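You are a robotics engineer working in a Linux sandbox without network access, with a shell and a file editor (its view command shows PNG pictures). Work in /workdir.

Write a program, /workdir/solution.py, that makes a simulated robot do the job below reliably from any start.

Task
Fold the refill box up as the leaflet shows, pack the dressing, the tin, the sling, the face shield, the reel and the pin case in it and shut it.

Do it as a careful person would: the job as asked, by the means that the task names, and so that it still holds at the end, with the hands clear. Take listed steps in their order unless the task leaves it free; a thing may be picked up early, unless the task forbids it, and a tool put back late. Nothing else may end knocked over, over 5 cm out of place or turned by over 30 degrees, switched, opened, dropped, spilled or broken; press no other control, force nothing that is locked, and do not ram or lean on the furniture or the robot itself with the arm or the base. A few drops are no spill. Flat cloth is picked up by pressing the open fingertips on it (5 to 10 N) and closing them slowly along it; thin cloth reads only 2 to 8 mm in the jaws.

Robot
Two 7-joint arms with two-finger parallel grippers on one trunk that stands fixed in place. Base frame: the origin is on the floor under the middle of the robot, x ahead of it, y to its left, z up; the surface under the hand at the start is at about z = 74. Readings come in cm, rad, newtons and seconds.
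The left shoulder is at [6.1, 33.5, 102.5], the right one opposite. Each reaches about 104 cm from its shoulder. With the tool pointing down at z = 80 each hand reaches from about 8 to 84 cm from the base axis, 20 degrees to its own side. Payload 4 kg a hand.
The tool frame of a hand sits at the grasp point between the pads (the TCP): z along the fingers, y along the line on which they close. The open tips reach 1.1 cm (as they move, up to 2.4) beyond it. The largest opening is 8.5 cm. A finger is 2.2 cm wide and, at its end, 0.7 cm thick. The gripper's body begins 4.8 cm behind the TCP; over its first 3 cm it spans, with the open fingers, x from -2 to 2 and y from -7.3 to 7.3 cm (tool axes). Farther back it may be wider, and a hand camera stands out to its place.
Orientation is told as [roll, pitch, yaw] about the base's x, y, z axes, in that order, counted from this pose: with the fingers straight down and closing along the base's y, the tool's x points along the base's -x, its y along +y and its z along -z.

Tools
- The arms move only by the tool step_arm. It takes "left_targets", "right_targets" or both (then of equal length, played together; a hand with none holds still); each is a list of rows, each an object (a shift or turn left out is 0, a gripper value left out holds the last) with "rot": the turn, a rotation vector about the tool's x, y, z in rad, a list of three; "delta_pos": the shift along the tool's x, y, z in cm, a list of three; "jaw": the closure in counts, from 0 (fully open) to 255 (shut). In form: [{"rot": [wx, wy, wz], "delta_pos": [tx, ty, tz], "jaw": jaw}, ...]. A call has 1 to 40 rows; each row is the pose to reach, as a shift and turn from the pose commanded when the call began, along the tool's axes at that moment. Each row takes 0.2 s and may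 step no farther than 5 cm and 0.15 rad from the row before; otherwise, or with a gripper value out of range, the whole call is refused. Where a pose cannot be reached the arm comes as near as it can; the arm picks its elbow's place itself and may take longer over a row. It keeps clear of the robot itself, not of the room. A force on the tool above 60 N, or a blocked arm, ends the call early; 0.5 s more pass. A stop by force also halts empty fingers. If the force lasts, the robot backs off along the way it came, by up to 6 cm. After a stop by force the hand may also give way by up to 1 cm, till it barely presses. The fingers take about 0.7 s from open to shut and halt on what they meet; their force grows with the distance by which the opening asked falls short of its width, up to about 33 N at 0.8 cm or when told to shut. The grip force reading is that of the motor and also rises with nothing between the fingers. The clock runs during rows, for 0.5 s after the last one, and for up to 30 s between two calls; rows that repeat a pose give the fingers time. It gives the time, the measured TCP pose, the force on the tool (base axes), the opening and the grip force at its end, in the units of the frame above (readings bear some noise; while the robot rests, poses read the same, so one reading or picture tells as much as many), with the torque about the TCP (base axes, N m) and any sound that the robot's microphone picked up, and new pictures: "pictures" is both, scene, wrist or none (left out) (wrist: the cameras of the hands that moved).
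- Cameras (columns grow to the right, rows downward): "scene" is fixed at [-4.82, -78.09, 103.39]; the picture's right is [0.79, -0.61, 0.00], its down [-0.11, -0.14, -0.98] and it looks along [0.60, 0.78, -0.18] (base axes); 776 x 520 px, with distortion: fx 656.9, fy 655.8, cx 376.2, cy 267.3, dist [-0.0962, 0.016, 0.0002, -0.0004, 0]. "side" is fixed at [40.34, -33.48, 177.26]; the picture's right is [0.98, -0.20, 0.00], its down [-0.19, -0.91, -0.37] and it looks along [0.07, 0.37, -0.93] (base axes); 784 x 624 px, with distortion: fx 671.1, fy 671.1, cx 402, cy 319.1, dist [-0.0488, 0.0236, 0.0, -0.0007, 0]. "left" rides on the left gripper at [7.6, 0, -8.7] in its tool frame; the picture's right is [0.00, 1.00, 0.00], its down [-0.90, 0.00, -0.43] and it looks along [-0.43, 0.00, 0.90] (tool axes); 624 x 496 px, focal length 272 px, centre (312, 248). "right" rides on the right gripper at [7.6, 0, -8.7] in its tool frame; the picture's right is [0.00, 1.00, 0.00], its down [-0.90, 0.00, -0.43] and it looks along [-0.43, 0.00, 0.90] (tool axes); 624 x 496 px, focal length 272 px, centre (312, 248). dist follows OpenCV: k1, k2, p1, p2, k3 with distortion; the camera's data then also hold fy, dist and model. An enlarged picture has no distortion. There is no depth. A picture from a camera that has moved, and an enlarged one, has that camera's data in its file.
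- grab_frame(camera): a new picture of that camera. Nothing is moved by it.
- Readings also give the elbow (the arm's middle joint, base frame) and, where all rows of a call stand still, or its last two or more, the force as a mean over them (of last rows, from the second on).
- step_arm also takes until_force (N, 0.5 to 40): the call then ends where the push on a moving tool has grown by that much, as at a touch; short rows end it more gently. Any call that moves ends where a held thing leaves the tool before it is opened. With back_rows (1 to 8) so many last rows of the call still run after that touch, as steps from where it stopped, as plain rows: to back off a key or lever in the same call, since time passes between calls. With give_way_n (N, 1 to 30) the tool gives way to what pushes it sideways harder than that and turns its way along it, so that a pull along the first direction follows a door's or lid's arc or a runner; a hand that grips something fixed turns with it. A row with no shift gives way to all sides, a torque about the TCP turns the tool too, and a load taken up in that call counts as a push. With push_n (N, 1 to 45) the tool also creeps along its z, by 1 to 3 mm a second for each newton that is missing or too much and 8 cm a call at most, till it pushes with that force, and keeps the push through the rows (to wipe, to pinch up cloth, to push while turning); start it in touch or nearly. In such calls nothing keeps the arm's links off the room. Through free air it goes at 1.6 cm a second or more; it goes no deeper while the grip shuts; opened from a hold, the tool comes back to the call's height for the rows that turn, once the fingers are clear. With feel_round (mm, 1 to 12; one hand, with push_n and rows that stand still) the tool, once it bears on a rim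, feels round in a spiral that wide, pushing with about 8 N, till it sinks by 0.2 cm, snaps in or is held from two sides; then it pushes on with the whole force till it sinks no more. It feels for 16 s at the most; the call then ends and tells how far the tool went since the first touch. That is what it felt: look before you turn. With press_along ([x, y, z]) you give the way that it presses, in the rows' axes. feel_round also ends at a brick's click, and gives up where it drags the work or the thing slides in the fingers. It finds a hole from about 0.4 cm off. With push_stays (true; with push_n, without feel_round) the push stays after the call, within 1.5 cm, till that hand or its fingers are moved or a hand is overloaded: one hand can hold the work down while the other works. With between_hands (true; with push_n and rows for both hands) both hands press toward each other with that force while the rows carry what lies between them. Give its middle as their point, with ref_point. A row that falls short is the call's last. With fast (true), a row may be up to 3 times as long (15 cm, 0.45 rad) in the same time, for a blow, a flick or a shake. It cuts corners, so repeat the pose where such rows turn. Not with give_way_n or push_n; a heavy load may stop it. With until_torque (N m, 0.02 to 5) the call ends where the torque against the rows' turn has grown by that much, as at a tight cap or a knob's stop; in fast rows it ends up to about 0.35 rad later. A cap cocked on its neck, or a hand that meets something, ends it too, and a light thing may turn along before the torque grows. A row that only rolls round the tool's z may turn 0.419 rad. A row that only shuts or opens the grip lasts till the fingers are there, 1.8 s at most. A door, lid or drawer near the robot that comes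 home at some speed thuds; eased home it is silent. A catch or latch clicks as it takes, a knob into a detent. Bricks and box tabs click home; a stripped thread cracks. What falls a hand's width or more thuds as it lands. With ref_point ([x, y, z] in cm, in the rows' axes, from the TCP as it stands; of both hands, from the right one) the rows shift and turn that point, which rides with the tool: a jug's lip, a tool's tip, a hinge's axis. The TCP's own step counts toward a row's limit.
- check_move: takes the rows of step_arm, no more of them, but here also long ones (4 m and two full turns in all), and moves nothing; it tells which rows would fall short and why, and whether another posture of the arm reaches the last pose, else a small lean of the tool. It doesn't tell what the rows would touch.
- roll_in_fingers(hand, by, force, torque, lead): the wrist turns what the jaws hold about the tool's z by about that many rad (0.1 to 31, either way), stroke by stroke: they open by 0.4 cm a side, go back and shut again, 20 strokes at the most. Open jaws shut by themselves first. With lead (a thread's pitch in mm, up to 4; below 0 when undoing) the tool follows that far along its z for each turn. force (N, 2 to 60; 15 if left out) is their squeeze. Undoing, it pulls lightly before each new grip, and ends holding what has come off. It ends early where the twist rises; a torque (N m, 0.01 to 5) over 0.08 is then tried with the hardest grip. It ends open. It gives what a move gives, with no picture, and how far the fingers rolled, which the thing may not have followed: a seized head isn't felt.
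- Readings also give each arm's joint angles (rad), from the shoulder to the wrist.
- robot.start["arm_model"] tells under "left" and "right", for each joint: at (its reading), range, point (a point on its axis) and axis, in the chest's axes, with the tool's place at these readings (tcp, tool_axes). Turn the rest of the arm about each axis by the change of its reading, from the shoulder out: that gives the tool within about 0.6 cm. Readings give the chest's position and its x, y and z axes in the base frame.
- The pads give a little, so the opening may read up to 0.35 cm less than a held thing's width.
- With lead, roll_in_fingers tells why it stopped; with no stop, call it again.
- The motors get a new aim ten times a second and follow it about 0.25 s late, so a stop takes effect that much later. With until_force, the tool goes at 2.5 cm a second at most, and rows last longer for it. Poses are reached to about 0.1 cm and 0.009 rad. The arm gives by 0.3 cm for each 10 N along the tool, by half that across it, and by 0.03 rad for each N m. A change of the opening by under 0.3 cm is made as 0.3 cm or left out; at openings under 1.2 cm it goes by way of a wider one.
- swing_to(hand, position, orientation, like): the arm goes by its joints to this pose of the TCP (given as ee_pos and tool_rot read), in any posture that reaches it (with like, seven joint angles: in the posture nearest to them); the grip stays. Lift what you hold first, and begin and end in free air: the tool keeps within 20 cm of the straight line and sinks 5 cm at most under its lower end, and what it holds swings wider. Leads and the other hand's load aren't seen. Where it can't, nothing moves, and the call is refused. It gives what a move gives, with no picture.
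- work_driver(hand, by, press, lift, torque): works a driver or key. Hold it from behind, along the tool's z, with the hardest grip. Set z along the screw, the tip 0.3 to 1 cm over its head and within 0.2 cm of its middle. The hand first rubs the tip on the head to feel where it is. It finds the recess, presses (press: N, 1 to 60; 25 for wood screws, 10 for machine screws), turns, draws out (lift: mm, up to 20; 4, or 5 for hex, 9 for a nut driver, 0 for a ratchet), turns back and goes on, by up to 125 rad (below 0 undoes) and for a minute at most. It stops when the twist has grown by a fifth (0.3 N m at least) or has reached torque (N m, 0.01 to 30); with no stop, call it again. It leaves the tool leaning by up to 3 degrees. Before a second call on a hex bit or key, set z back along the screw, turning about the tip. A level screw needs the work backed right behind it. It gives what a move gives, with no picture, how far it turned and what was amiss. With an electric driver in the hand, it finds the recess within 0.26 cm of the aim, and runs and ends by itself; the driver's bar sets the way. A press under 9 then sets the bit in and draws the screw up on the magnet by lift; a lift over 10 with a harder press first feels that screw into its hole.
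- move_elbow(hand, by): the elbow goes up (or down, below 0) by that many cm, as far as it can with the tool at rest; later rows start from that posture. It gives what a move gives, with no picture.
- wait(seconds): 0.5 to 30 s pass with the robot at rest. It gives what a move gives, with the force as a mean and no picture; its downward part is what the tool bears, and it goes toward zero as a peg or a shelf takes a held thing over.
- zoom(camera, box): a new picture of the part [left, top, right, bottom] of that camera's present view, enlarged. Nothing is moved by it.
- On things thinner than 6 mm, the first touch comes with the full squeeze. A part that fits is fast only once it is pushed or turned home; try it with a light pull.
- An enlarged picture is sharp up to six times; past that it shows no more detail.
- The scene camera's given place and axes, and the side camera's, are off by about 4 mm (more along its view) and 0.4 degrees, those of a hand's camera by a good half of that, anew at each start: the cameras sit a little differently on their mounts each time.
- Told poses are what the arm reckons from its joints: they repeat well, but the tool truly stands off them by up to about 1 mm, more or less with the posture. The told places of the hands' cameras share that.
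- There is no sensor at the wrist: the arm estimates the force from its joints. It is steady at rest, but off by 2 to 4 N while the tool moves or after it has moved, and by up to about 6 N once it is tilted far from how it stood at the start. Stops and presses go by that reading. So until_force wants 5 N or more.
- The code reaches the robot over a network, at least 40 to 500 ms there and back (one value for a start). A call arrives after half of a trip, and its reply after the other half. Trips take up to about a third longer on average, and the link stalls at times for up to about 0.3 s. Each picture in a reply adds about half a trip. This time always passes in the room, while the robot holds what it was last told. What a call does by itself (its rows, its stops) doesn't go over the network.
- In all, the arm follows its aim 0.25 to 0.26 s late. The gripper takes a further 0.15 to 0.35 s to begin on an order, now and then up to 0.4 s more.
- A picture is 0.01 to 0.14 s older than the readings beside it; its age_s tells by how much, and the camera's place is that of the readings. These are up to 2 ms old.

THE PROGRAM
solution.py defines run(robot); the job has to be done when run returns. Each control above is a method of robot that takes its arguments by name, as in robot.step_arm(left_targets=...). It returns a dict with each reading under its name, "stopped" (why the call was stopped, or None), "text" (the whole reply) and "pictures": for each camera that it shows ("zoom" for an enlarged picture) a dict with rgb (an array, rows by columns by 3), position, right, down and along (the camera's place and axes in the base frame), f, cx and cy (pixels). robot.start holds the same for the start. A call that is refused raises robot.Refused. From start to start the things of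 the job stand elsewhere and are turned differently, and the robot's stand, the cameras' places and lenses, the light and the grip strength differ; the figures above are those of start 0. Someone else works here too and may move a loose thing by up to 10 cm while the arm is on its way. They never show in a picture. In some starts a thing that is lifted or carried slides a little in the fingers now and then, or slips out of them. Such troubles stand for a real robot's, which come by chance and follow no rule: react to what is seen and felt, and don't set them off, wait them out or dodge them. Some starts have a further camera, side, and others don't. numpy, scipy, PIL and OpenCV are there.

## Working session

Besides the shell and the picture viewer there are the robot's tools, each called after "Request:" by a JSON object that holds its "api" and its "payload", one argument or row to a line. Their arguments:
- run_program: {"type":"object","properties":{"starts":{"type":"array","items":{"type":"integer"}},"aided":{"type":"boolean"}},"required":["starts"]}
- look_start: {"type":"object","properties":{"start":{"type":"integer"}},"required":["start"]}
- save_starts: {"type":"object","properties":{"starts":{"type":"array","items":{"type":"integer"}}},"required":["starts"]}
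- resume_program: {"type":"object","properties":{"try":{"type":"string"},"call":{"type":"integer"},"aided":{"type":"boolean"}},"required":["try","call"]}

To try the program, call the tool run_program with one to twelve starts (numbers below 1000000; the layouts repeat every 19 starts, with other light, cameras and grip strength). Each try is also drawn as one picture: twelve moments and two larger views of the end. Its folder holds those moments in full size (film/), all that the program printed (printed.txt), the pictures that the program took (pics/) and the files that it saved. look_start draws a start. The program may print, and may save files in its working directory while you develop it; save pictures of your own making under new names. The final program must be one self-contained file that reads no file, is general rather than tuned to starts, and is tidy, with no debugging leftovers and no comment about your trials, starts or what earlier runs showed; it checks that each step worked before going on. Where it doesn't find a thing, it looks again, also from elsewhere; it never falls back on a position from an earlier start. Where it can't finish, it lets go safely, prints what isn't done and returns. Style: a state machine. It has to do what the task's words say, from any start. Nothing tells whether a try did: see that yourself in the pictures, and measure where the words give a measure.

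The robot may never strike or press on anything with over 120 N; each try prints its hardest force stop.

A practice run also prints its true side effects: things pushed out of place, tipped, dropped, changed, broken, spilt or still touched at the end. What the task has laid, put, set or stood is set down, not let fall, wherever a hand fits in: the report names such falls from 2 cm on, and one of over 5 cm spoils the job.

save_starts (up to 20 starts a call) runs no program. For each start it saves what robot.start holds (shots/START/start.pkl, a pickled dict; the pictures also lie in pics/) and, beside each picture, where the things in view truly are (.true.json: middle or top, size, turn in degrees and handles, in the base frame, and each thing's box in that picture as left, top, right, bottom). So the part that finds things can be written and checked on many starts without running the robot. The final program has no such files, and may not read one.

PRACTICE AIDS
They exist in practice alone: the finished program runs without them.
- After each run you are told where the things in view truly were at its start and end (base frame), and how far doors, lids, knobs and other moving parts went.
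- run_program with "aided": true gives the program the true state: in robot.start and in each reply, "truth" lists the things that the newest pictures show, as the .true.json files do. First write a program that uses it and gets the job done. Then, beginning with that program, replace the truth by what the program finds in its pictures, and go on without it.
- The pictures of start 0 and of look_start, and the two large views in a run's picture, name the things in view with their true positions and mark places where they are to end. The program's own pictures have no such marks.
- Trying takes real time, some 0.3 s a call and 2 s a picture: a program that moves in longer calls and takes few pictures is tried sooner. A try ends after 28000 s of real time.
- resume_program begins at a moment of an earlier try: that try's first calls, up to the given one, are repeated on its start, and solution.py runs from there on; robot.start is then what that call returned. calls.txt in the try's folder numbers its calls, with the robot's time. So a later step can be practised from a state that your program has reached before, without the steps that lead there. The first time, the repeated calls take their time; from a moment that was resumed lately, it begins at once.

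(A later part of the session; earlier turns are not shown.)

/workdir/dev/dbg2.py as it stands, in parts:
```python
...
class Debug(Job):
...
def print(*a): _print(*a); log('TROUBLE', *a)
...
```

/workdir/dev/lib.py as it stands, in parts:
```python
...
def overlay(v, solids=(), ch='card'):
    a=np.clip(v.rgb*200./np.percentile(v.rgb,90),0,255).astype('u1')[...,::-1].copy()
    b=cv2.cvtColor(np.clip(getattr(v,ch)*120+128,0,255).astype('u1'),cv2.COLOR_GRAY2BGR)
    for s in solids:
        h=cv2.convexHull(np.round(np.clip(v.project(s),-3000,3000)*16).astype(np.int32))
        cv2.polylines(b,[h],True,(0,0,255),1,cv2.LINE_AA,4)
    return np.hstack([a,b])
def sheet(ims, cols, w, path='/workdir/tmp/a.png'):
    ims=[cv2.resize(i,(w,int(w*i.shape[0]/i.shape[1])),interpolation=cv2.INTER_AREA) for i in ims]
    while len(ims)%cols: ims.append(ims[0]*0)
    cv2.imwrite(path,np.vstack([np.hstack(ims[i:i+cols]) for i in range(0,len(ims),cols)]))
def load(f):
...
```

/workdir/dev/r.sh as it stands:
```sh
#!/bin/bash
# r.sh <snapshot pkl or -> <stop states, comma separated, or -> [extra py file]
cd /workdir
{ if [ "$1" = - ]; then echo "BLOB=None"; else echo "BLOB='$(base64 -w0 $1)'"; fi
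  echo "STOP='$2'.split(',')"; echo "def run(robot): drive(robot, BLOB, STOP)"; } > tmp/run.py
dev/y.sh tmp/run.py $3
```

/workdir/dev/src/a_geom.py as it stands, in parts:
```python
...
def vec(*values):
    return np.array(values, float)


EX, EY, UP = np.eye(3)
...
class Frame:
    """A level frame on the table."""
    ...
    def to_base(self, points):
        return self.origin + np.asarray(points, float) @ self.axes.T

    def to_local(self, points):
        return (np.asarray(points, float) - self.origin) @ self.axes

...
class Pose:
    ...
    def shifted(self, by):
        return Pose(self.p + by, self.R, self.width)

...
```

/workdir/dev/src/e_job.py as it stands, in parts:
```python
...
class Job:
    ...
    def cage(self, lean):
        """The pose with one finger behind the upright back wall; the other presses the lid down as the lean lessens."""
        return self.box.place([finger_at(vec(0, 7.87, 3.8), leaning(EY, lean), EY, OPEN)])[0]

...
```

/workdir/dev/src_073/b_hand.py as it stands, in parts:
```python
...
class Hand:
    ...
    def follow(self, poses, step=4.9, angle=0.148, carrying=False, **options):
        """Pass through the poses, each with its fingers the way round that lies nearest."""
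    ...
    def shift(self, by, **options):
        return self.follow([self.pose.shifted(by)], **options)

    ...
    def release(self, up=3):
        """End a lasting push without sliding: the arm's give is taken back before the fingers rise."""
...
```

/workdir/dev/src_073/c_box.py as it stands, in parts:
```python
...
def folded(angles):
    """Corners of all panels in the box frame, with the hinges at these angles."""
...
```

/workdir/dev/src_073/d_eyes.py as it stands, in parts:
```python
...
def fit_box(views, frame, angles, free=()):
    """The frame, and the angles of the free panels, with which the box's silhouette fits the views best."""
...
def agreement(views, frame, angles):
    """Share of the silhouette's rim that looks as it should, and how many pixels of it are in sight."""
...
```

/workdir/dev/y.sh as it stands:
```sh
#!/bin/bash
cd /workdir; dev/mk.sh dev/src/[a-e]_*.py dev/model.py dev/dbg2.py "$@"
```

Request:
{"api": "resume_program", "payload": {
  "try": "072_start10",
  "call": 335,
  "aided": true
}}

```text
start 10: the program ran to its end; ended at 685 s after 0 calls; force stops 0; side effects: rf roll is still touched; rf lid is still touched; picture: runs/078_start10/film.png
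truly, at the start (base frame, cm): refill box middle [51.7, 18.5, 74.1], turned -1.0 degrees; dressing middle [55.0, -10.3, 75.3], turned 68.0 degrees; refill box inside top [51.7, 18.7, 74.3], turned -1.0 degrees; tin middle [51.2, -18.8, 75.3], turned 61.0 degrees; sling middle [62.9, -13.7, 75.4], turned 71.0 degrees; face shield middle [70.8, -17.2, 75.3], turned 63.0 degrees; reel middle [59.1, -22.3, 75.2], turned 64.0 degrees; pin case middle [66.9, -25.8, 75.2], turned 67.0 degrees; refill box left front ear middle [38.5, 8.4, 74.1], turned to -0.0 degrees (shut 90.0, open 0.0); refill tray middle [61.0, -18.0, 74.6], turned 66.0 degrees; refill box front wall middle [51.6, 8.4, 74.1], turned to -0.0 degrees (shut 90.0, open 0.0); refill box left side middle [38.6, 18.7, 74.1], turned to 0.0 degrees (shut 90.0, open 0.0); refill box wall top middle [51.6, 5.6, 74.1], turned to -0.0 degrees (shut 90.0, open 0.0); refill box inner wall middle [51.5, 2.9, 74.1], turned to -0.0 degrees (shut 90.0, open 0.0); refill box left back ear middle [38.8, 28.7, 74.1], turned to 0.0 degrees (shut 90.0, open 0.0); refill box back wall middle [51.9, 28.6, 74.1], turned to -0.0 degrees (shut 90.0, open 0.0)
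truly, at the end (base frame, cm): refill box middle [49.2, 11.9, 74.2], turned -1.0 degrees; dressing middle [43.2, 9.5, 75.2], turned -1.0 degrees; refill box inside top [49.2, 12.0, 74.3], turned -1.0 degrees; tin middle [50.5, 8.9, 75.2], turned 1.0 degrees; sling middle [55.3, 15.1, 75.3], turned -1.0 degrees; face shield middle [49.0, 14.9, 75.3], turned -1.0 degrees; reel middle [56.4, 9.3, 75.2], turned 63.0 degrees; pin case middle [42.8, 15.5, 75.2], turned -1.0 degrees; refill box wall top middle [49.1, 4.5, 79.1], turned to 87.2 degrees (shut 90.0, open 0.0); refill box lid flap middle [49.1, 4.9, 84.6], turned to 51.2 degrees (shut 90.0, open 0.0); refill box lid middle [49.2, 13.1, 82.3], turned to 62.9 degrees (shut 90.0, open 0.0); refill box front wall middle [49.1, 4.2, 76.6], turned to 89.4 degrees (shut 90.0, open 0.0); refill box inner wall middle [49.1, 4.9, 76.7], turned to 92.0 degrees (shut 90.0, open 0.0); refill box back wall middle [49.3, 19.5, 76.6], turned to 90.5 degrees (shut 90.0, open 0.0); refill box right front ear middle [56.9, 4.4, 76.7], turned to 89.6 degrees (shut 90.0, open 0.0); refill box left front ear middle [41.3, 4.7, 76.7], turned to 89.6 degrees (shut 90.0, open 0.0)
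truly, parts that move: refill box left front ear turns from 90 (shut) to 0 (open) degrees: -0 at the start, -0 to 172 on the way, 89.6 at the end; refill box front wall turns from 90 (shut) to 0 (open) degrees: -0 at the start, -0 to 90.6 on the way, 89.4 at the end; refill box left side turns from 90 (shut) to 0 (open) degrees: 0 at the start, 0 to 92 on the way, 89 at the end; refill box wall top turns from 90 (shut) to 0 (open) degrees: -0 at the start, -0 to 89.6 on the way, 87.2 at the end; refill box inner wall turns from 90 (shut) to 0 (open) degrees: -0 at the start, -0 to 154.4 on the way, 92 at the end; refill box left back ear turns from 90 (shut) to 0 (open) degrees: 0 at the start, 0 to 172 on the way, 85.5 at the end; refill box back wall turns from 90 (shut) to 0 (open) degrees: -0 at the start, -0.1 to 90.5 on the way, 90.5 at the end; refill box right side turns from 90 (shut) to 0 (open) degrees: 0 at the start, 0 to 92 on the way, 89 at the end
```

```bash
cd /workdir; cat > dev/l.sh <<'P'
#!/bin/bash
# l.sh <run dir> <from> <to> : log without the static angles
awk -F'[][]' -v a=$2 -v b=$3 '!/^\[/ {if(on) print; next} {on=($2>=a && $2<=b); if(on) print}' $1/log.txt | sed -E "s/ (${4:-LBE|RBE|LFE|RFE|LS|RS|FW|IW|WT|LLW|RLW})=[0-9]+//g; s/ +/ /g; s/\[ /[/g; s/ \]/]/g" | cut -c1-150
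P
chmod +x dev/l.sh; dev/l.sh runs/078_start10 335 400
```

```text
[335] EXC t=685 |l e=[0.01 0.07 0.03] F=[-3.5 2.4 1.5] w=8.56 g=0 z=3.83 |r e=[-0.02 -0.01 0.] F=[2. 1.5 14.9] w=4.08 g=0 z=5.22 BW=90 L=63 LF=51 box=
```

```bash
cd /workdir; cat runs/078_start10/log.txt | cut -c1-200
```

```text
Traceback (most recent call last):
  File "solution.py", line 1689, in drive
    j.save(state)
    ~~~~~~^^^^^^^
  File "solution.py", line 1675, in save
    pickle.dump(dict(d, state=state, n=self.robot.n, known=self.robot.known), open('s%03d.pkl' % self.robot.n, 'wb'))
    ~~~~~~~~~~~^^^^^^^^^^^^^^^^^^^^^^^^^^^^^^^^^^^^^^^^^^^^^^^^^^^^^^^^^^^^^^^^^^^^^^^^^^^^^^^^^^^^^^^^^^^^^^^^^^^^^^
AttributeError: Can't get local object 'run.<locals>.prepare.<locals>.bad'

[335] EXC t=685 |l e=[0.01 0.07 0.03] F=[-3.5  2.4  1.5] w=8.56 g=0 z=3.83 |r e=[-0.02 -0.01  0.  ] F=[ 2.   1.5 14.9] w=4.08 g=0 z=5.22 BW=90 FW=89 IW=92 LBE=86 LFE=90 LLW=95 LS=89 L=63 LF=51 RBE=89 
```

```bash
cd /workdir; cat > tmp/x_flap.py <<'P'
def bad(j):
    del Debug.tuck_flap
    left, right = j.left, j.right
    right.release(0.25); j.held = None
    right.follow([right.pose.shifted(-7 * right.pose.R[:, 2])])
    for lean in (27.5, 22, 19, 16): left.follow([j.cage(lean)], angle=0.04)
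    left.follow([j.cage(9)] + [j.cage(7)] * 20, angle=0.04)
    left.follow([left.pose.shifted(j.box.axes @ vec(0, 0.5, z)) for z in (0.8, 1.8)], step=0.3)
    left.shift(12 * UP, step=2)
    return 'check_lid'
Debug.tuck_flap = bad
MOST_TRIES = 3
P
dev/r.sh runs/072_start10/s335.pkl - tmp/x_flap.py
```

```text
(no output)
```

Request:
{"api": "resume_program", "payload": {
  "try": "072_start10",
  "call": 335,
  "aided": true
}}

```text
start 10: the program ran to its end; ended at 813 s after 51 calls; force stops 1, the hardest at 67 N; side effects: none; picture: runs/079_start10/film.png
truly, at the start (base frame, cm): refill box middle [51.7, 18.5, 74.1], turned -1.0 degrees; dressing middle [55.0, -10.3, 75.3], turned 68.0 degrees; refill box inside top [51.7, 18.7, 74.3], turned -1.0 degrees; tin middle [51.2, -18.8, 75.3], turned 61.0 degrees; sling middle [62.9, -13.7, 75.4], turned 71.0 degrees; face shield middle [70.8, -17.2, 75.3], turned 63.0 degrees; reel middle [59.1, -22.3, 75.2], turned 64.0 degrees; pin case middle [66.9, -25.8, 75.2], turned 67.0 degrees; refill box left front ear middle [38.5, 8.4, 74.1], turned to -0.0 degrees (shut 90.0, open 0.0); refill tray middle [61.0, -18.0, 74.6], turned 66.0 degrees; refill box front wall middle [51.6, 8.4, 74.1], turned to -0.0 degrees (shut 90.0, open 0.0); refill box left side middle [38.6, 18.7, 74.1], turned to 0.0 degrees (shut 90.0, open 0.0); refill box wall top middle [51.6, 5.6, 74.1], turned to -0.0 degrees (shut 90.0, open 0.0); refill box inner wall middle [51.5, 2.9, 74.1], turned to -0.0 degrees (shut 90.0, open 0.0); refill box left back ear middle [38.8, 28.7, 74.1], turned to 0.0 degrees (shut 90.0, open 0.0); refill box back wall middle [51.9, 28.6, 74.1], turned to -0.0 degrees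 (shut 90.0, open 0.0)
truly, at the end (base frame, cm): refill box middle [49.1, 8.8, 74.1], turned 0.0 degrees; dressing middle [43.2, 6.6, 75.2], turned 0.0 degrees; refill box inside top [49.1, 9.0, 74.3], turned 0.0 degrees; tin middle [50.5, 6.1, 75.2], turned 2.0 degrees; sling middle [55.3, 11.9, 75.3], turned 1.0 degrees; face shield middle [48.9, 12.1, 75.2], turned 0.0 degrees; reel middle [56.4, 6.5, 75.1], turned 64.0 degrees; pin case middle [42.7, 12.0, 75.1], turned -5.0 degrees; refill box lid flap middle [49.2, 14.3, 92.8], turned to 51.4 degrees (shut 90.0, open 0.0); refill box right lid wing middle [59.3, 15.8, 84.8], turned to 93.7 degrees (shut 90.0, open 0.0); refill box lid middle [49.2, 17.8, 85.0], turned to 51.6 degrees (shut 90.0, open 0.0); refill box right side middle [59.8, 8.8, 76.6], turned to 89.0 degrees (shut 90.0, open 0.0); refill box right back ear middle [57.1, 16.1, 76.6], turned to 89.6 degrees (shut 90.0, open 0.0); refill box wall top middle [49.1, 1.5, 79.1], turned to 86.8 degrees (shut 90.0, open 0.0); refill box inner wall middle [49.1, 1.9, 76.7], turned to 92.3 degrees (shut 90.0, open 0.0); refill box front wall middle [49.1, 1.2, 76.6], turned to 89.4 degrees (shut 90.0, open 0.0)
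truly, parts that move: refill box left front ear turns from 90 (shut) to 0 (open) degrees: -0 at the start, -0 to -0 on the way, -0 at the end; refill box front wall turns from 90 (shut) to 0 (open) degrees: -0 at the start, -0 to 89.4 on the way, 89.4 at the end; refill box left side turns from 90 (shut) to 0 (open) degrees: 0 at the start, 0 to 89 on the way, 89 at the end; refill box wall top turns from 90 (shut) to 0 (open) degrees: -0 at the start, -0 to 87.2 on the way, 86.8 at the end; refill box inner wall turns from 90 (shut) to 0 (open) degrees: -0 at the start, -0 to 92.3 on the way, 92.3 at the end; refill box left back ear turns from 90 (shut) to 0 (open) degrees: 0 at the start, 0 to 97.8 on the way, 89.5 at the end; refill box back wall turns from 90 (shut) to 0 (open) degrees: -0 at the start, -0 to 90.5 on the way, 52.1 at the end; refill box lid flap turns from 90 (shut) to 0 (open) degrees: 51.2 at the start, 30.2 to 51.6 on the way, 51.4 at the end
check_lid: the lid is not shut
tip_lid: the left hand was stopped: stopped in row 26 (left hand): the force on the tool passed its limit at 67 N (the readings are from after the stop); the commanded pose is now the measured one
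recover: the box is not to be seen as it should be
recover: the box is not to be seen as it should be
recover: the box is not to be seen as it should be
Not done: shutting the box
```

```bash
cd /workdir; dev/l.sh runs/079_start10 335 392
```

```text
[335] STATE tuck_flap t=685 BW=90 L=63 LF=51 box=49.2,11.9,-1
[336] bad/release t=686 |r e=[0.24 0.23 -0.09] F=[1.1 -0.4 -0.2] w=4.08 g=0 z=5.38 BW=90 L=62 LF=52 box=49.2,11.8,-1
[337] step/bad t=687 |r e=[0.03 -0.02 0.2] F=[1.4 0.5 0.7] w=4.04 g=0 z=10.04 BW=90 L=63 LF=50 box=49.2,11.7,-1
[338] step/bad t=689 |l e=[0.02 0.01 0.03] F=[-1.9 0.1 2.] w=8.52 g=1 z=3.82 BW=90 L=68 LF=50 box=49.2,11.5,-1
[339] step/bad t=690 |l e=[0.07 -0.07 0.1] F=[-1.8 0.8 2.7] w=8.52 g=1 z=3.88 BW=90 L=74 LF=50 box=49.2,11.3,-1
[340] step/bad t=692 |l e=[0. 0.05 0.05] F=[-2.4 1.2 2.8] w=8.52 g=0 z=3.84 BW=90 L=77 LF=50 box=49.1,11.3,-1
[341] step/bad t=693 |l e=[-0.03 -0.01 0.11] F=[-1.7 0.5 1.4] w=8.52 g=1 z=3.90 BW=90 L=80 LF=50 box=49.1,11.3,-1
[342] step/bad t=698 |l e=[0.06 -0.2 0.45] F=[-3.9 -1. 8.6] w=8.64 g=2 z=4.24 BW=90 L=87 LF=30 box=49.1,11.3,-1
[343] step/bad t=701 |l e=[0.03 0.04 0.04] F=[-0.7 0.6 -0.8] w=8.52 g=0 z=5.64 BW=88 L=80 LF=40 box=49.1,11.3,-1
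[344] bad/shift t=703 |l e=[0. -0.04 0.04] F=[-0.5 -0.6 0.2] w=8.52 g=0 z=17.65 BW=59 L=57 LF=43 box=49.1,11.3,-1
[344] STATE check_lid t=703 BW=59 L=57 LF=43 box=49.1,11.3,-1
[345] travel/travel t=705 |l e=[-0.06 0.05 0.02] F=[-0.7 -0.8 -0.1] w=8.52 g=0 z=21.90 L=43 LF=52 box=48.9,11.4,0
[347] travel/travel t=713 |r e=[-0.07 0.02 0.05] F=[-1.5 1.2 0.1] w=8.48 g=0 z=17.90 L=43 LF=52 box=48.9,11.4,0
[348] LOOK [48.95 11.45 0.25] err [0.05 0.05 0.25] 0.98 790 back wall=44(59) lid=34(43)
TROUBLE check_lid: the lid is not shut
[348] STATE recover t=713 L=43 LF=52 box=48.9,11.4,0
[349] travel/travel t=716 |r e=[0.01 0.01 -0.07] F=[-0.8 1.9 0.8] w=8.48 g=0 z=21.79 BW=38 L=43 LF=52 box=48.9,11.4,0
[350] travel/travel t=719 |l e=[-0.02 -0.01 -0.09] F=[-1.2 -1.6 -0.3] w=8.52 g=0 z=22.79 BW=38 L=43 LF=52 box=48.9,11.4,0
[352] travel/travel t=722 |l e=[0.01 0.09 0.] F=[0. -1.9 0.2] w=8.52 g=0 z=22.87 BW=38 L=43 LF=52 box=48.9,11.4,0
[354] travel/travel t=725 |l e=[0.02 -0. -0.01] F=[-0.1 0.2 0.4] w=8.52 g=0 z=22.87 L=43 LF=52 box=48.9,11.4,0
[355] LOOK [48.8 11.42 0.38] err [-0.1 0.02 0.38] 0.96 2721 back wall=45(38) lid=34(43) flap=56(52)
[355] STATE tip_lid t=725 L=43 LF=52 box=48.9,11.4,0
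[356] travel/travel t=729 |l e=[-0.02 0.05 0.01] F=[-2.2 -1.1 0.1] w=8.52 g=0 z=21.88 BW=38 L=43 LF=52 box=48.9,11.4,0
[357] travel/travel t=733 |r e=[0.12 0.05 -0.1] F=[0.2 1.1 1.5] w=8.48 g=0 z=10.90 L=43 LF=52 box=48.9,11.4,0
[358] LOOK [48.97 11.62 0.5] err [0.07 0.22 0.5] 0.99 950
[359] tip_lid/hold t=736 |r e=[0.14 0. 0.] F=[0.1 0.5 1.6] w=4.04 g=0 z=6.51 LF=52 box=48.9,11.4,0
[360] feel/shift t=738 |r e=[0. 0. 0.] F=[-0.2 -0.1 2.4] w=4.04 g=0 z=5.27 LF=52 box=48.9,11.5,0
[361] hold/bear t=740 |r e=[0. 0. 0.] F=[-0.5 -0.8 15.7] w=4.08 g=1 z=5.22 LF=52 box=48.9,11.5,0
[362] travel/travel t=744 |l e=[-0.02 -0.04 0.04] F=[-1.7 0.1 0.5] w=0.60 g=0 z=4.47 L=43 box=48.9,11.5,0
[363] step/tip_lid t=748 |l e=[-0.04 0.15 0.12] F=[-3.6 2.4 3.4] w=0.60 g=0 z=13.33 BW=62 L=61 LF=51 box=48.9,11.5,0
 (364 step_arm) stops so far: 1, the hardest at 67 N / stopped in row 26 (left hand): the force on the tool passed its limit at 67 N (the readings are
[364] step/tip_lid t=754 |l e=[0. 0. 0.] F=[-3.3 1. 1.8] w=8.60 g=0 z=6.21 BW=67 L=58 LF=51 box=49.2,9.3,-1
TROUBLE tip_lid: the left hand was stopped: stopped in row 26 (left hand): the force on the tool passed its limit at 67 N (the readings are from after
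[364] STATE recover t=754 BW=67 L=58 LF=51 box=49.2,9.3,-1
 (365 step_arm) stops so far: 1, the hardest at 67 N
[365] recover/clear_hands t=756 |l e=[0.04 -0.08 0.08] F=[-2.6 0. 0.] w=8.52 g=0 z=13.56 L=52 LF=51 box=49.1,8.8,0
 (366 step_arm) stops so far: 1, the hardest at 67 N
[366] clear_hands/release t=758 |r e=[0.02 -0.03 0.11] F=[-0.3 -0.3 0.9] w=3.96 g=0 z=8.24 L=52 LF=51 box=49.1,8.8,0
 (367 step_arm) stops so far: 1, the hardest at 67 N
[367] recover/clear_hands t=761 |r e=[-0.01 0.02 0.01] F=[0.1 0.7 0.5] w=5.16 g=0 z=14.82 BW=52 L=52 LF=51 box=49.1,8.8,0
 (368 step_arm) stops so far: 1, the hardest at 67 N
[368] travel/travel t=765 |r e=[0.01 0.07 0.06] F=[0.8 1.7 0.9] w=8.52 g=0 z=21.95 BW=52 L=52 LF=51 box=49.1,8.8,0
 (369 step_arm) stops so far: 1, the hardest at 67 N
[369] travel/travel t=767 |l e=[-0.09 -0.17 -0.01] F=[-1.6 -0.8 -0.7] w=8.52 g=0 z=22.85 BW=52 L=52 LF=51 box=49.1,8.8,0
 (371 step_arm) stops so far: 1, the hardest at 67 N
[371] travel/travel t=770 |l e=[-0.06 -0.1 0.02] F=[-0.6 -2.7 0.3] w=8.52 g=0 z=22.88 BW=52 L=52 LF=51 box=49.1,8.8,0
 (373 step_arm) stops so far: 1, the hardest at 67 N
[373] travel/travel t=773 |l e=[-0.01 -0.17 -0.1] F=[-0.3 -0.8 0.1] w=8.52 g=0 z=22.76 L=52 LF=51 box=49.1,8.8,0
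 weak fit 0.81 1911 [49.1 11.37 0.25]
 weak fit 0.83 1950 [49.1 11.32 0.]
 weak fit 0.77 2373 [49.1 7.5 -0.5]
 weak fit 0.72 2410 [49.03 6.28 -1.12]
 weak fit 0.72 2403 [49.1 6.75 -0.69]
 weak fit 0.61 2292 [52.2 10.45 89.25]
TROUBLE recover: the box is not to be seen as it should be
[374] STATE recover t=773 L=52 LF=51 box=49.1,8.8,0
 (375 step_arm) stops so far: 1, the hardest at 67 N
[375] travel/travel t=787 |l e=[0.12 -0.01 0.02] F=[-1.5 -1.6 1.] w=8.52 g=0 z=22.91 BW=52 L=52 LF=51 box=49.1,8.8,0
 (377 step_arm) stops so far: 1, the hardest at 67 N
[377] travel/travel t=790 |l e=[-0.04 0.04 0.04] F=[-0.2 -0.4 -0.4] w=8.52 g=0 z=22.93 BW=52 L=52 LF=51 box=49.1,8.8,0
 (379 step_arm) stops so far: 1, the hardest at 67 N
[379] travel/travel t=793 |l e=[-0.01 -0.03 -0.01] F=[-1.9 -0.6 0.3] w=8.52 g=0 z=22.88 L=52 LF=51 box=49.1,8.8,0
 weak fit 0.73 1848 [49.1 10.7 0.19]
 weak fit 0.73 1848 [49.1 10.7 0.19]
 weak fit 0.82 2110 [49. 8.75 -0.06]
 weak fit 0.68 2149 [49. 7.85 -0.19]
 weak fit 0.65 2322 [46.3 11.6 -86.12]
 weak fit 0.71 1859 [51.6 11.7 91.88]
TROUBLE recover: the box is not to be seen as it should be
[380] STATE recover t=793 L=52 LF=51 box=49.1,8.8,0
 (381 step_arm) stops so far: 1, the hardest at 67 N
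[381] travel/travel t=806 |l e=[-0.05 0.03 0.] F=[-0.8 -0.7 0.1] w=8.52 g=0 z=22.89 BW=52 L=52 LF=51 box=49.1,8.8,0
 (383 step_arm) stops so far: 1, the hardest at 67 N
[383] travel/travel t=809 |l e=[-0.05 -0.03 -0.01] F=[0.7 -0.3 0.8] w=8.52 g=0 z=22.89 BW=52 L=52 LF=51 box=49.1,8.8,0
 (385 step_arm) stops so far: 1, the hardest at 67 N
[385] travel/travel t=812 |l e=[0.01 0.02 0.03] F=[-1. -0.3 0.2] w=8.52 g=0 z=22.93 L=52 LF=51 box=49.1,8.8,0
 weak fit 0.79 1781 [48.97 10.67 -0.25]
 weak fit 0.85 1644 [49. 11.77 -0.44]
 weak fit 0.75 2190 [49. 7.53 0.19]
 weak fit 0.73 2234 [48.98 5.98 0.44]
 weak fit 0.75 2190 [49. 7.53 0.19]
 weak fit 0.73 1970 [32.8 9.75 -88.12]
TROUBLE recover: the box is not to be seen as it should be
[386] STATE give_up t=812 L=52 LF=51 box=49.1,8.8,0
TROUBLE Not done: shutting the box
[386] STATE end t=812 L=52 LF=51 box=49.1,8.8,0
```

```bash
cd /workdir; cat > tmp/rec.py <<'P'
exec(open('/workdir/dev/lib.py').read())
V=[load(f'runs/079_start10/v{n}.pkl') for n in (370,372,374)]; views=[v for v,_ in V]; d=V[-1][1]; box=Frame(*d['box'])
A=dict(d['angles']); A.update({'back wall':52,'lid':52,'flap':51}); T=Frame(49.1,8.8,0)
print(agreement(views,T,A),[agreement([v],T,A) for v in views])
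fr,a=fit_box(views,T,A,('back wall','lid','flap')); print(vec(fr.x,fr.y,fr.yaw),[round(a[n]) for n in ('back wall','lid','flap')],agreement(views,fr,a))
sheet([overlay(v,[T.to_base(c) for c in folded(A)]) for v in views],1,800)
P
python3 tmp/rec.py
```

```text
(np.float64(0.8777273709224455), np.float64(2314.5)) [(np.float64(0.7913361805979255), np.float64(546.3333333333334)), (np.float64(0.8163450624290579), np.float64(734.1666666666666)), (np.float64(0.966956802063185), np.float64(1034.0))]
[49.12  8.8  -0.5 ] [52, 52, 55] (np.float64(0.8833950482828723), np.float64(2295.5))
```

View /workdir/tmp/a.png

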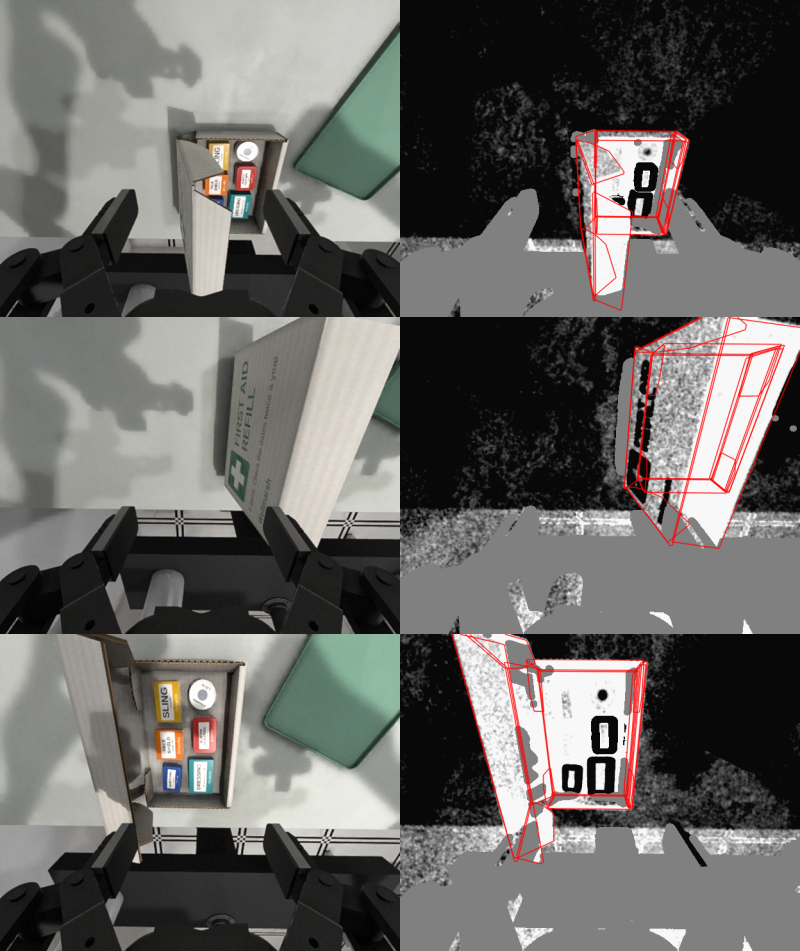

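```bash
cd /workdir; cat > tmp/rec.py <<'P'
exec(open('/workdir/dev/lib.py').read())
N=(370,372,374,376,378,380,382,384,386)
V=[load(f'runs/079_start10/v{n}.pkl') for n in N]; d=V[-1][1]; box=Frame(*d['box'])
A0=dict(d['angles']); A=dict(A0); A.update({'back wall':52,'lid':52,'flap':51}); T=Frame(49.1,8.8,0); F=('back wall','lid','flap')
show=lambda fr,a,vs: (vec(fr.x,fr.y,fr.yaw),[round(a[n]) for n in F],np.round(agreement(vs,fr,a),2))
for n,(v,_) in zip(N,V):
    print(n,T.to_local(v.position),v.axes[:,2],np.round(agreement([v],T,A),2),*show(*fit_box([v],box,A0,F),[v]))
good=[v for v,_ in V if T.to_local(v.position)[1]<3]; print(len(good))
for vs in (good,[v for v,_ in V[:3]],[v for v,_ in V[3:6]],[v for v,_ in V[6:]]):
    for dy in (0,-3,3,-6):
        t=time.time(); print(dy,*show(*fit_box(vs,Frame(box.x,box.y+dy,box.yaw),A0,F),vs),round(time.time()-t,1))
P
python3 tmp/rec.py
```

```text
370 [20.08  6.5  32.21] [-0.43  0.   -0.9 ] [  0.79 546.33] [48.85 10.35 -1.  ] [88, 12, 26] [  0.79 476.33]
372 [ 5.14 15.16 32.17] [-0.43  0.01 -0.9 ] [  0.82 734.17] [49.1  11.42  0.56] [75, 30, 56] [  0.81 599.  ]
374 [ 5.13 -2.17 32.09] [-0.43  0.01 -0.9 ] [   0.97 1034.  ] [49.12 11.35 -0.19] [90, 15, 71] [  0.89 865.67]
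376 [17.93 13.04 32.15] [-0.43  0.   -0.9 ] [  0.8 561. ] [48.55  8.37  3.12] [78, 16, 58] [  0.8  552.33]
378 [ 0.82 10.11 32.16] [-0.43  0.   -0.9 ] [  0.84 618.83] [45.92 11.25 -0.19] [75, 44, 64] [  0.78 595.83]
380 [11.92 -3.22 32.13] [-0.43  0.   -0.9 ] [  0.97 858.5 ] [49.05 11.22  0.56] [74, 35, 52] [  0.92 679.83]
382 [11.9  16.53 32.15] [-0.43 -0.   -0.9 ] [  0.85 667.33] [49.1  10.4   0.75] [88, 14, 87] [  0.77 661.67]
384 [ 0.76  3.27 32.12] [-0.43 -0.   -0.9 ] [  0.93 780.  ] [48.7  12.1  -0.19] [90, 68, 42] [  0.88 679.5 ]
386 [17.83  0.3  32.2 ] [-0.43 -0.   -0.9 ] [  0.93 694.83] [48.87 11.12  2.06] [90, 15, 6] [  0.87 519.17]
3
0 [49.1  11.35 -0.38] [90, 15, 44] [   0.88 2092.67] 1.2
-3 [49.07  8.8  -0.19] [45, 60, 46] [   0.95 2596.  ] 1.5
3 [49.   14.4   0.94] [75, 45, 69] [   0.75 2226.5 ] 1.2
-6 [49.05  7.   -1.19] [65, 30, 60] [   0.77 2566.83] 2.4
0 [49.1  11.37  0.25] [75, 34, 69] [   0.81 1911.17] 1.3
-3 [49.1   8.3  -0.12] [45, 60, 13] [   0.83 2385.67] 2.2
3 [49.17 13.85  0.12] [86, 29, 52] [   0.74 2171.5 ] 1.9
-6 [49.1   6.65 -0.81] [50, 46, 71] [   0.77 2414.17] 2.5
0 [49.1  10.7   0.19] [90, 14, 55] [   0.73 1848.5 ] 2.2
-3 [49.02  8.88 -0.75] [90, 6, 97] [   0.82 2074.83] 1.3
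3 [49.05 12.87 -1.06] [89, 26, 28] [   0.72 1759.17] 3.2
-6 [49.05  8.73 -0.44] [72, 29, 88] [   0.83 2125.33] 1.7
0 [48.97 10.67 -0.25] [74, 32, 70] [   0.79 1781.5 ] 2.9
-3 [48.97  8.7  -0.12] [45, 60, 42] [   0.91 2093.83] 1.3
3 [49.   11.9  -0.44] [90, 16, 75] [   0.84 1674.67] 2.1
-6 [48.95  5.78  0.12] [46, 48, 64] [   0.74 2279.83] 2.3
```

```bash
cd /workdir; wc -l dev/src/*.py; cat dev/src/a_geom.py dev/src/b_hand.py
```

```text
  220 dev/src/a_geom.py
  197 dev/src/b_hand.py
   96 dev/src/c_box.py
  323 dev/src/d_eyes.py
  761 dev/src/e_job.py
 1597 total
import collections
import contextlib
import functools
import itertools
import re
import time

import cv2
import numpy as np
from scipy import ndimage, optimize
from scipy.spatial.transform import Rotation


# ---------------------------------------------------------------- geometry

def vec(*values):
    return np.array(values, float)


EX, EY, UP = np.eye(3)
TOOL_DOWN = np.diag([-1.0, 1.0, -1.0])
HALF_TURN = np.diag([-1.0, -1.0, 1.0])
TABLE = 74.0


def unit(v):
    return np.asarray(v, float) / np.linalg.norm(v)


def sin(degrees):
    return np.sin(np.radians(degrees))


def cos(degrees):
    return np.cos(np.radians(degrees))


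def heading(degrees):
    return vec(cos(degrees), sin(degrees), 0)


def turn(rotvec):
    return Rotation.from_rotvec(rotvec).as_matrix()


def rotvec(R):
    return Rotation.from_matrix(R).as_rotvec()


def yawed(degrees):
    return turn(UP * np.radians(degrees))


def wrap(angle, period=360):
    return (angle + period / 2) % period - period / 2


def tool_axes(along, across):
    z = unit(along)
    y = unit(across - z * (across @ z))
    return np.column_stack([np.cross(y, z), y, z])


def leaning(toward, degrees):
    """Direction of the fingers when the wrist leans that way from the vertical."""
    return -UP * cos(degrees) - unit(toward) * sin(degrees)


class Frame:
    """A level frame on the table."""

    def __init__(self, x, y, yaw):
        self.x, self.y, self.yaw = x, y, yaw
        self.origin, self.axes = vec(x, y, TABLE), yawed(yaw)

    def to_base(self, points):
        return self.origin + np.asarray(points, float) @ self.axes.T

    def to_local(self, points):
        return (np.asarray(points, float) - self.origin) @ self.axes

    def distance(self, other):
        """How far a point of a thing the size of the box may lie apart in the two frames."""
        return np.linalg.norm(self.origin - other.origin) + 0.3 * abs(wrap(self.yaw - other.yaw))

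    def place(self, poses):
        return [Pose(self.to_base(q.p), self.axes @ q.R, q.width) for q in poses]


# ---------------------------------------------------------------- gripper and arm models

OPEN = 8.5
USUAL_POSTURE = vec(0, 0.5, -0.7, 1.5, 0.35, 1.3)
JOINT_GIVE = vec(1.1, 1.2, 1.1, 1.0, 2.8, 2.8, 2.8) * 1e-5     # rad per N cm


def tip_reach(width):
    """How far the fingertips stand beyond the TCP at this opening."""
    return 5.7 * np.sqrt(1 - (width / 11.4 - 0.108) ** 2) - 3.28


class Pose:
    """Place and axes of the TCP, with the opening of the jaws."""

    def __init__(self, p, R, width):
        self.p, self.R, self.width = p, R, width

    def shifted(self, by):
        return Pose(self.p + by, self.R, self.width)

    def opened(self, width):
        return Pose(self.p, self.R, width)

    def flipped(self):
        return Pose(self.p, self.R @ HALF_TURN, self.width)

    def tips(self):
        return self.p + self.R[:, 2] * tip_reach(self.width)


def tips_at(point, along, across, width):
    """The pose with the middle between the fingertips at this point."""
    R = tool_axes(along, across)
    return Pose(point - R[:, 2] * tip_reach(width), R, width)


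def finger_at(point, along, side, width):
    """The pose with the inner edge of one fingertip, the one toward side, at this point."""
    return tips_at(point - tool_axes(along, side)[:, 1] * width / 2, along, side, width)


def edge_at(point, toward, lean, width):
    """The pose, leaning that way, with the lower edges of both fingertips at this point."""
    toward = unit(toward)
    return tips_at(point - 1.1 * (toward * cos(lean) - UP * sin(lean)), leaning(toward, lean), np.cross(UP, toward), width)


def camera_up(pose):
    return pose if pose.R[2, 0] > 0 else pose.flipped()


def between(a, b, step, angle):
    """Evenly spaced poses after a, up to b."""
    spin = rotvec(a.R.T @ b.R)
    count = int(max(np.linalg.norm(b.p - a.p) / step, np.linalg.norm(spin) / angle) * 0.9999) + 1
    return [Pose(a.p + (b.p - a.p) * t, a.R @ turn(spin * t), b.width) for t in np.arange(1, count + 1) / count]


def blend(a, b, count):
    """That many poses from a to b, along which the opening changes evenly too."""
    b = b if b.R[:, 1] @ a.R[:, 1] > 0 else b.flipped()
    spin = rotvec(a.R.T @ b.R)
    return [Pose(a.p + (b.p - a.p) * t, a.R @ turn(spin * t), a.width + (b.width - a.width) * t)
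            for t in np.arange(1, count + 1) / count]


class Kinematics:
    """One arm, as robot.start describes it."""

    def __init__(self, start, side):
        model = start['arm_model'][side]
        origin, chest = np.array(start['chest position']), np.array(start['chest axes']).T
        self.at = np.array(model['at'])
        self.low, self.high = np.array(model['range']).T
        self.points = np.array(model['point']) @ chest.T + origin
        self.axes = np.array([unit(chest @ a) for a in model['axis']])
        self.skews = [np.cross(np.eye(3), a) for a in self.axes]
        self.shoulder = self.points[1]
        self.tcp = chest @ model['tcp'] + origin
        self.R = Rotation.from_matrix(chest @ np.array(model['tool_axes']).T).as_matrix()

    def forward(self, q):
        R, t, points, axes = np.eye(3), np.zeros(3), [], []
        for axis, skew, point, angle in zip(self.axes, self.skews, self.points, q - self.at):
            points.append(R @ point + t)
            axes.append(R @ axis)
            step = np.eye(3) + np.sin(angle) * skew + (1 - np.cos(angle)) * skew @ skew
            t, R = t + R @ (point - step @ point), R @ step
        return R @ self.tcp + t, R @ self.R, np.array(points), np.array(axes)

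    def solve(self, pose, q):
        """Joint angles near q that reach the pose, or None."""
        for _ in range(40):
            p, R, points, axes = self.forward(q)
            error = np.r_[(pose.p - p) / 30, rotvec(pose.R @ R.T)]
            if np.abs(error).max() < 2e-3:
                return q
            J = np.vstack([np.cross(axes, p - points).T / 30, axes.T])
            change = J.T @ np.linalg.solve(J @ J.T + 2e-3 * np.eye(6), error)
            q = np.clip(q + change * min(1, 0.4 / np.abs(change).max()), self.low + 0.06, self.high - 0.06)
        return None

    def stretch(self, pose):
        """Distance from the shoulder to the wrist with the tool at this pose."""
        return np.linalg.norm(pose.p + pose.R @ self.R.T @ (self.points[5] - self.tcp) - self.shoulder)

    def give(self, q, force, point):
        """Shift and turn of the tool under a force that acts on it at a point."""
        p, _, points, axes = self.forward(q)
        bend = JOINT_GIVE * (np.cross(axes, point - points) @ force)
        return bend @ np.cross(axes, p - points), bend @ axes

    def balls(self, pose, q):
        """Centres and radii of balls that cover the hand and the forearm."""
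        half = pose.width / 2
        hand = [(0, 0, -z, 4.3) for z in (8.5, 12.5, 16.5, 21, 26)]
        hand += [(0, 0, -31, 5.5), (7.6, 0, -9.5, 2.6), (-4, 0, -9.5, 2.3)]
        for s in (-1, 1):
            hand += [(0, s * (half + 0.6), 0.4, 1.3), (0, s * (half + 1), -1.8, 1.6),
                     (0, s * (3.9 + half / 3), -4.6, 2.1), (5.2, s * 2.2, -16, 3.2)]
        hand = np.array(hand)
        joints = self.forward(q)[2]
        forearm = np.linspace(joints[5], joints[3], 5)[1:]
        return np.vstack([pose.p + hand[:, :3] @ pose.R.T, forearm]), np.r_[hand[:, 3], [5.0] * 4]


def gap(a, b):
    """Least distance between two sets of balls."""
    return (np.linalg.norm(a[0][:, None] - b[0], axis=2) - a[1][:, None] - b[1]).min()


# ---------------------------------------------------------------- moving the hands

class Trouble(Exception):
    """A step did not come out as it should."""


class Hand:
    """One arm with its gripper. Keeps the commanded pose, from which rows are counted."""

    def __init__(self, robot, readings, side):
        self.robot, self.readings, self.side = robot, readings, side
        self.arm = Kinematics(readings, side)
        self.other = None
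        self.pose = self.measured(OPEN)
        self.walls = [(EY, 66)]     # planes to keep off: (normal, offset)
        self.bearing = None         # the pose and the force reading with which a lasting push began
        self.heard = ''

    def measured(self, width=None):
        R = Rotation.from_euler('xyz', self.readings[self.side + '_tool_rot']).as_matrix() @ TOOL_DOWN
        return Pose(np.array(self.readings[self.side + '_ee_pos']), R, self.pose.width if width is None else width)

    @property
    def joints(self):
        return np.array(self.readings[self.side + '_joint angles'])

    @property
    def opening(self):
        return self.readings[self.side + '_grip_width']

    @property
    def force(self):
        return np.array(self.readings[self.side + '_wrist_force'])

    @property
    def grips(self):
        return self.readings[self.side + '_grasp_force'] > 8

    def alike(self, pose):
        return pose if pose.R[:, 1] @ self.pose.R[:, 1] > 0 else pose.flipped()

    def row(self, pose):
        return {'delta_pos': (self.pose.R.T @ (pose.p - self.pose.p)).tolist(),
                'rot': rotvec(self.pose.R.T @ pose.R).tolist(),
                'jaw': jaw_counts(pose.width)}

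    def note(self, reply):
        self.readings.update(reply)
        self.heard += ' '.join(re.findall(r'heard: (.*)', reply['text']))
        if reply['stopped']:                    # a stop makes both hands stay where they are
            self.other.pose = self.other.measured()

    def wait(self, seconds):
        self.note(self.robot.wait(seconds=seconds))

    def follow(self, poses, step=4.9, angle=0.148, carrying=False, **options):
        """Pass through the poses, each with its fingers the way round that lies nearest."""
        while True:
            path = [self.pose]
            for pose in poses:
                pose = pose if pose.R[:, 1] @ path[-1].R[:, 1] > 0 else pose.flipped()
                path += between(path[-1], pose, step, angle)
            part, poses = path[1:41], path[41:]
            reply = self.robot.step_arm(**{self.side + '_targets': [self.row(q) for q in part]}, **options)
            self.note(reply)
            self.pose, stopped = part[-1], reply['stopped']
            here = self.measured()
            slack = 1.5 + 0.15 * np.linalg.norm(self.force)
            astray = max(np.linalg.norm(here.p - self.pose.p), 15 * np.linalg.norm(rotvec(here.R.T @ self.pose.R))) > slack
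            if stopped and 'left the tool' in stopped and not carrying:
                row = re.search(r'row (\d+)', stopped)
                self.pose, poses = here, part[int(row[1]) - 1 if row else -1:] + poses
            elif stopped or 'push_n' in options:
                self.pose = here if astray or 'until_force' not in options else Pose(here.p, self.pose.R, here.width)
                if stopped and 'until_force' not in options:
                    raise Trouble(f'the {self.side} hand was stopped: {stopped}')
                return reply
            elif astray:
                self.pose = here
                raise Trouble(f'the {self.side} hand fell short')
            if not poses:
                return reply

    def shift(self, by, **options):
        return self.follow([self.pose.shifted(by)], **options)

    def feel(self, by, force=5, **options):
        """Shift until something is touched; tells whether it was."""
        return bool(self.shift(by, until_force=force, **options)['stopped'])

    def bear(self, force, along=-UP):
        """Press on what the fingers touch, and keep pressing."""
        self.bearing = self.pose, self.force
        way = self.arm.give(self.joints, along, self.pose.tips())[0]
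        way = unit(0.38 * way + 0.62 * along * (way @ along))
        self.follow([self.pose] * 6, push_n=float(force * way @ along), push_stays=True,
                    press_along=(self.pose.R.T @ way).tolist())

    def release(self, up=3):
        """End a lasting push without sliding: the arm's give is taken back before the fingers rise."""
        if self.bearing:
            (rest, unloaded), self.bearing = self.bearing, None
            here = self.measured()
            give = self.arm.give(self.joints, self.force - unloaded + 5 * UP, rest.tips())[0]
            self.pose, relaxed = Pose(here.p - give, rest.R, here.width), Pose(here.p, rest.R, here.width)
            with contextlib.suppress(Trouble):
                self.follow([relaxed, relaxed.shifted(up * UP)])
            self.pose = self.measured()

    def straighten(self):
        """Swing the arm to its usual posture, with the elbow out, if it is far from it. The tool ends where it is."""
        if self.joints[1] > 0.1 and self.joints[2] < 0.2:
            return
        orientation = Rotation.from_matrix(self.pose.R @ TOOL_DOWN).as_euler('xyz')
        for roll in (2.4, 0, -2.4):
            like = self.arm.solve(self.pose, np.r_[USUAL_POSTURE, roll])
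            if like is not None and like[2] < 0:
                with contextlib.suppress(self.robot.Refused):
                    self.readings.update(self.robot.swing_to(hand=self.side, position=self.pose.p.tolist(),
                                                             orientation=orientation.tolist(), like=like.tolist()))
                    self.pose = self.measured()
                    return

    def reaches(self, poses):
        """Whether the arm can take all these poses, one way round or the other."""
        return any(all(self.arm.solve(pose, self.joints) is not None for pose in choice)
                   for choice in (poses, [pose.flipped() for pose in poses]))

    def balls(self):
        return self.arm.balls(self.measured(), self.joints)

    def room(self, poses):
        """Least distance from the other arm, and from the walls, along the poses; None where they are out of reach."""
        other, q, from_arm, from_walls = self.other.balls(), self.joints, np.inf, np.inf
        for pose in poses:
            q = self.arm.solve(pose, q)
            if q is None:
                return None
            centres, radii = self.arm.balls(pose, q)
            from_arm = min(from_arm, gap((centres, radii), other))
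            from_walls = min(from_walls, *((offset - centres @ normal - radii).min() for normal, offset in self.walls))
        return from_arm, from_walls

    def flight(self, goal, height, long_way, detour):
        """Poses that rise to the height, cross over while turning and come down at the goal."""
        a, level = self.pose, max(TABLE + height, min(self.pose.p[2], goal.p[2]))
        start, end = (vec(q.p[0], q.p[1], max(q.p[2], level)) for q in (a, goal))
        axis = np.cross(a.R[:, 2], goal.R[:, 2])
        tilt = axis / max(np.linalg.norm(axis), 1e-9) * np.arccos(np.clip(a.R[:, 2] @ goal.R[:, 2], -1, 1))
        roll = rotvec((turn(tilt) @ a.R).T @ goal.R)[2]
        roll -= 2 * np.pi * np.sign(roll) * long_way
        length = np.linalg.norm(end - start) + 2 * np.linalg.norm(detour)
        count = int(max(length / 4.8, np.hypot(roll, np.linalg.norm(tilt)) / 0.145)) + 1
        crossing = [Pose(start + (end - start) * t + detour * np.sin(np.pi * t),
                         turn(tilt * t) @ a.R @ turn(UP * roll * t), goal.width)
                    for t in np.arange(1, count + 1) / count]
        return [Pose(start, a.R, a.width)] + crossing + [goal]

    def travel(self, work, height=12, either_way=True, **options):
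        """Go through free air to the first of these poses, turned so that all of them can be reached."""
        if np.linalg.norm(self.measured().p - self.pose.p) > 0.25:
            self.pose = self.measured()
        aside = EY if self.side == 'left' else -EY
        best = None
        for detour, level in ((0 * UP, height), (10 * aside, height), (20 * aside + 5 * UP, height), (15 * aside + 8 * UP, 10)):
            for poses in (work, [q.flipped() for q in work])[:1 + either_way]:
                for long_way in (False, True):
                    path = self.flight(poses[0], level, long_way, detour)
                    room = self.room(path[1:-1:2] + poses)
                    if room and room[0] > -0.5:
                        merit = 25 * min(room[0], 2.5) + 15 * min(room[1], 1) - len(path)
                        if best is None or merit > best[0]:
                            best = merit, room[0], path
            if best and (best[1] > 1.5 or detour[2]):
                break
        if best is None:
            raise Trouble(f'no free way for the {self.side} hand')
        return self.follow(best[2], **options)


def move_together(paths):
    """Move one or both hands through paths of equal length whose poses lie close enough for single rows."""
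    robot = next(iter(paths)).robot
    for first in range(0, len(next(iter(paths.values()))), 40):
        parts = {hand: [hand.alike(pose) for pose in path[first:first + 40]] for hand, path in paths.items()}
        reply = robot.step_arm(**{hand.side + '_targets': [hand.row(q) for q in part] for hand, part in parts.items()})
        for hand, part in parts.items():
            hand.note(reply)
            hand.pose = hand.measured() if reply['stopped'] else part[-1]
        if reply['stopped']:
            raise Trouble(f'the hands were stopped: {reply["stopped"]}')


def jaw_counts(width):
    return int(round(np.clip(255 * (1 - width / OPEN), 0, 255)))
```

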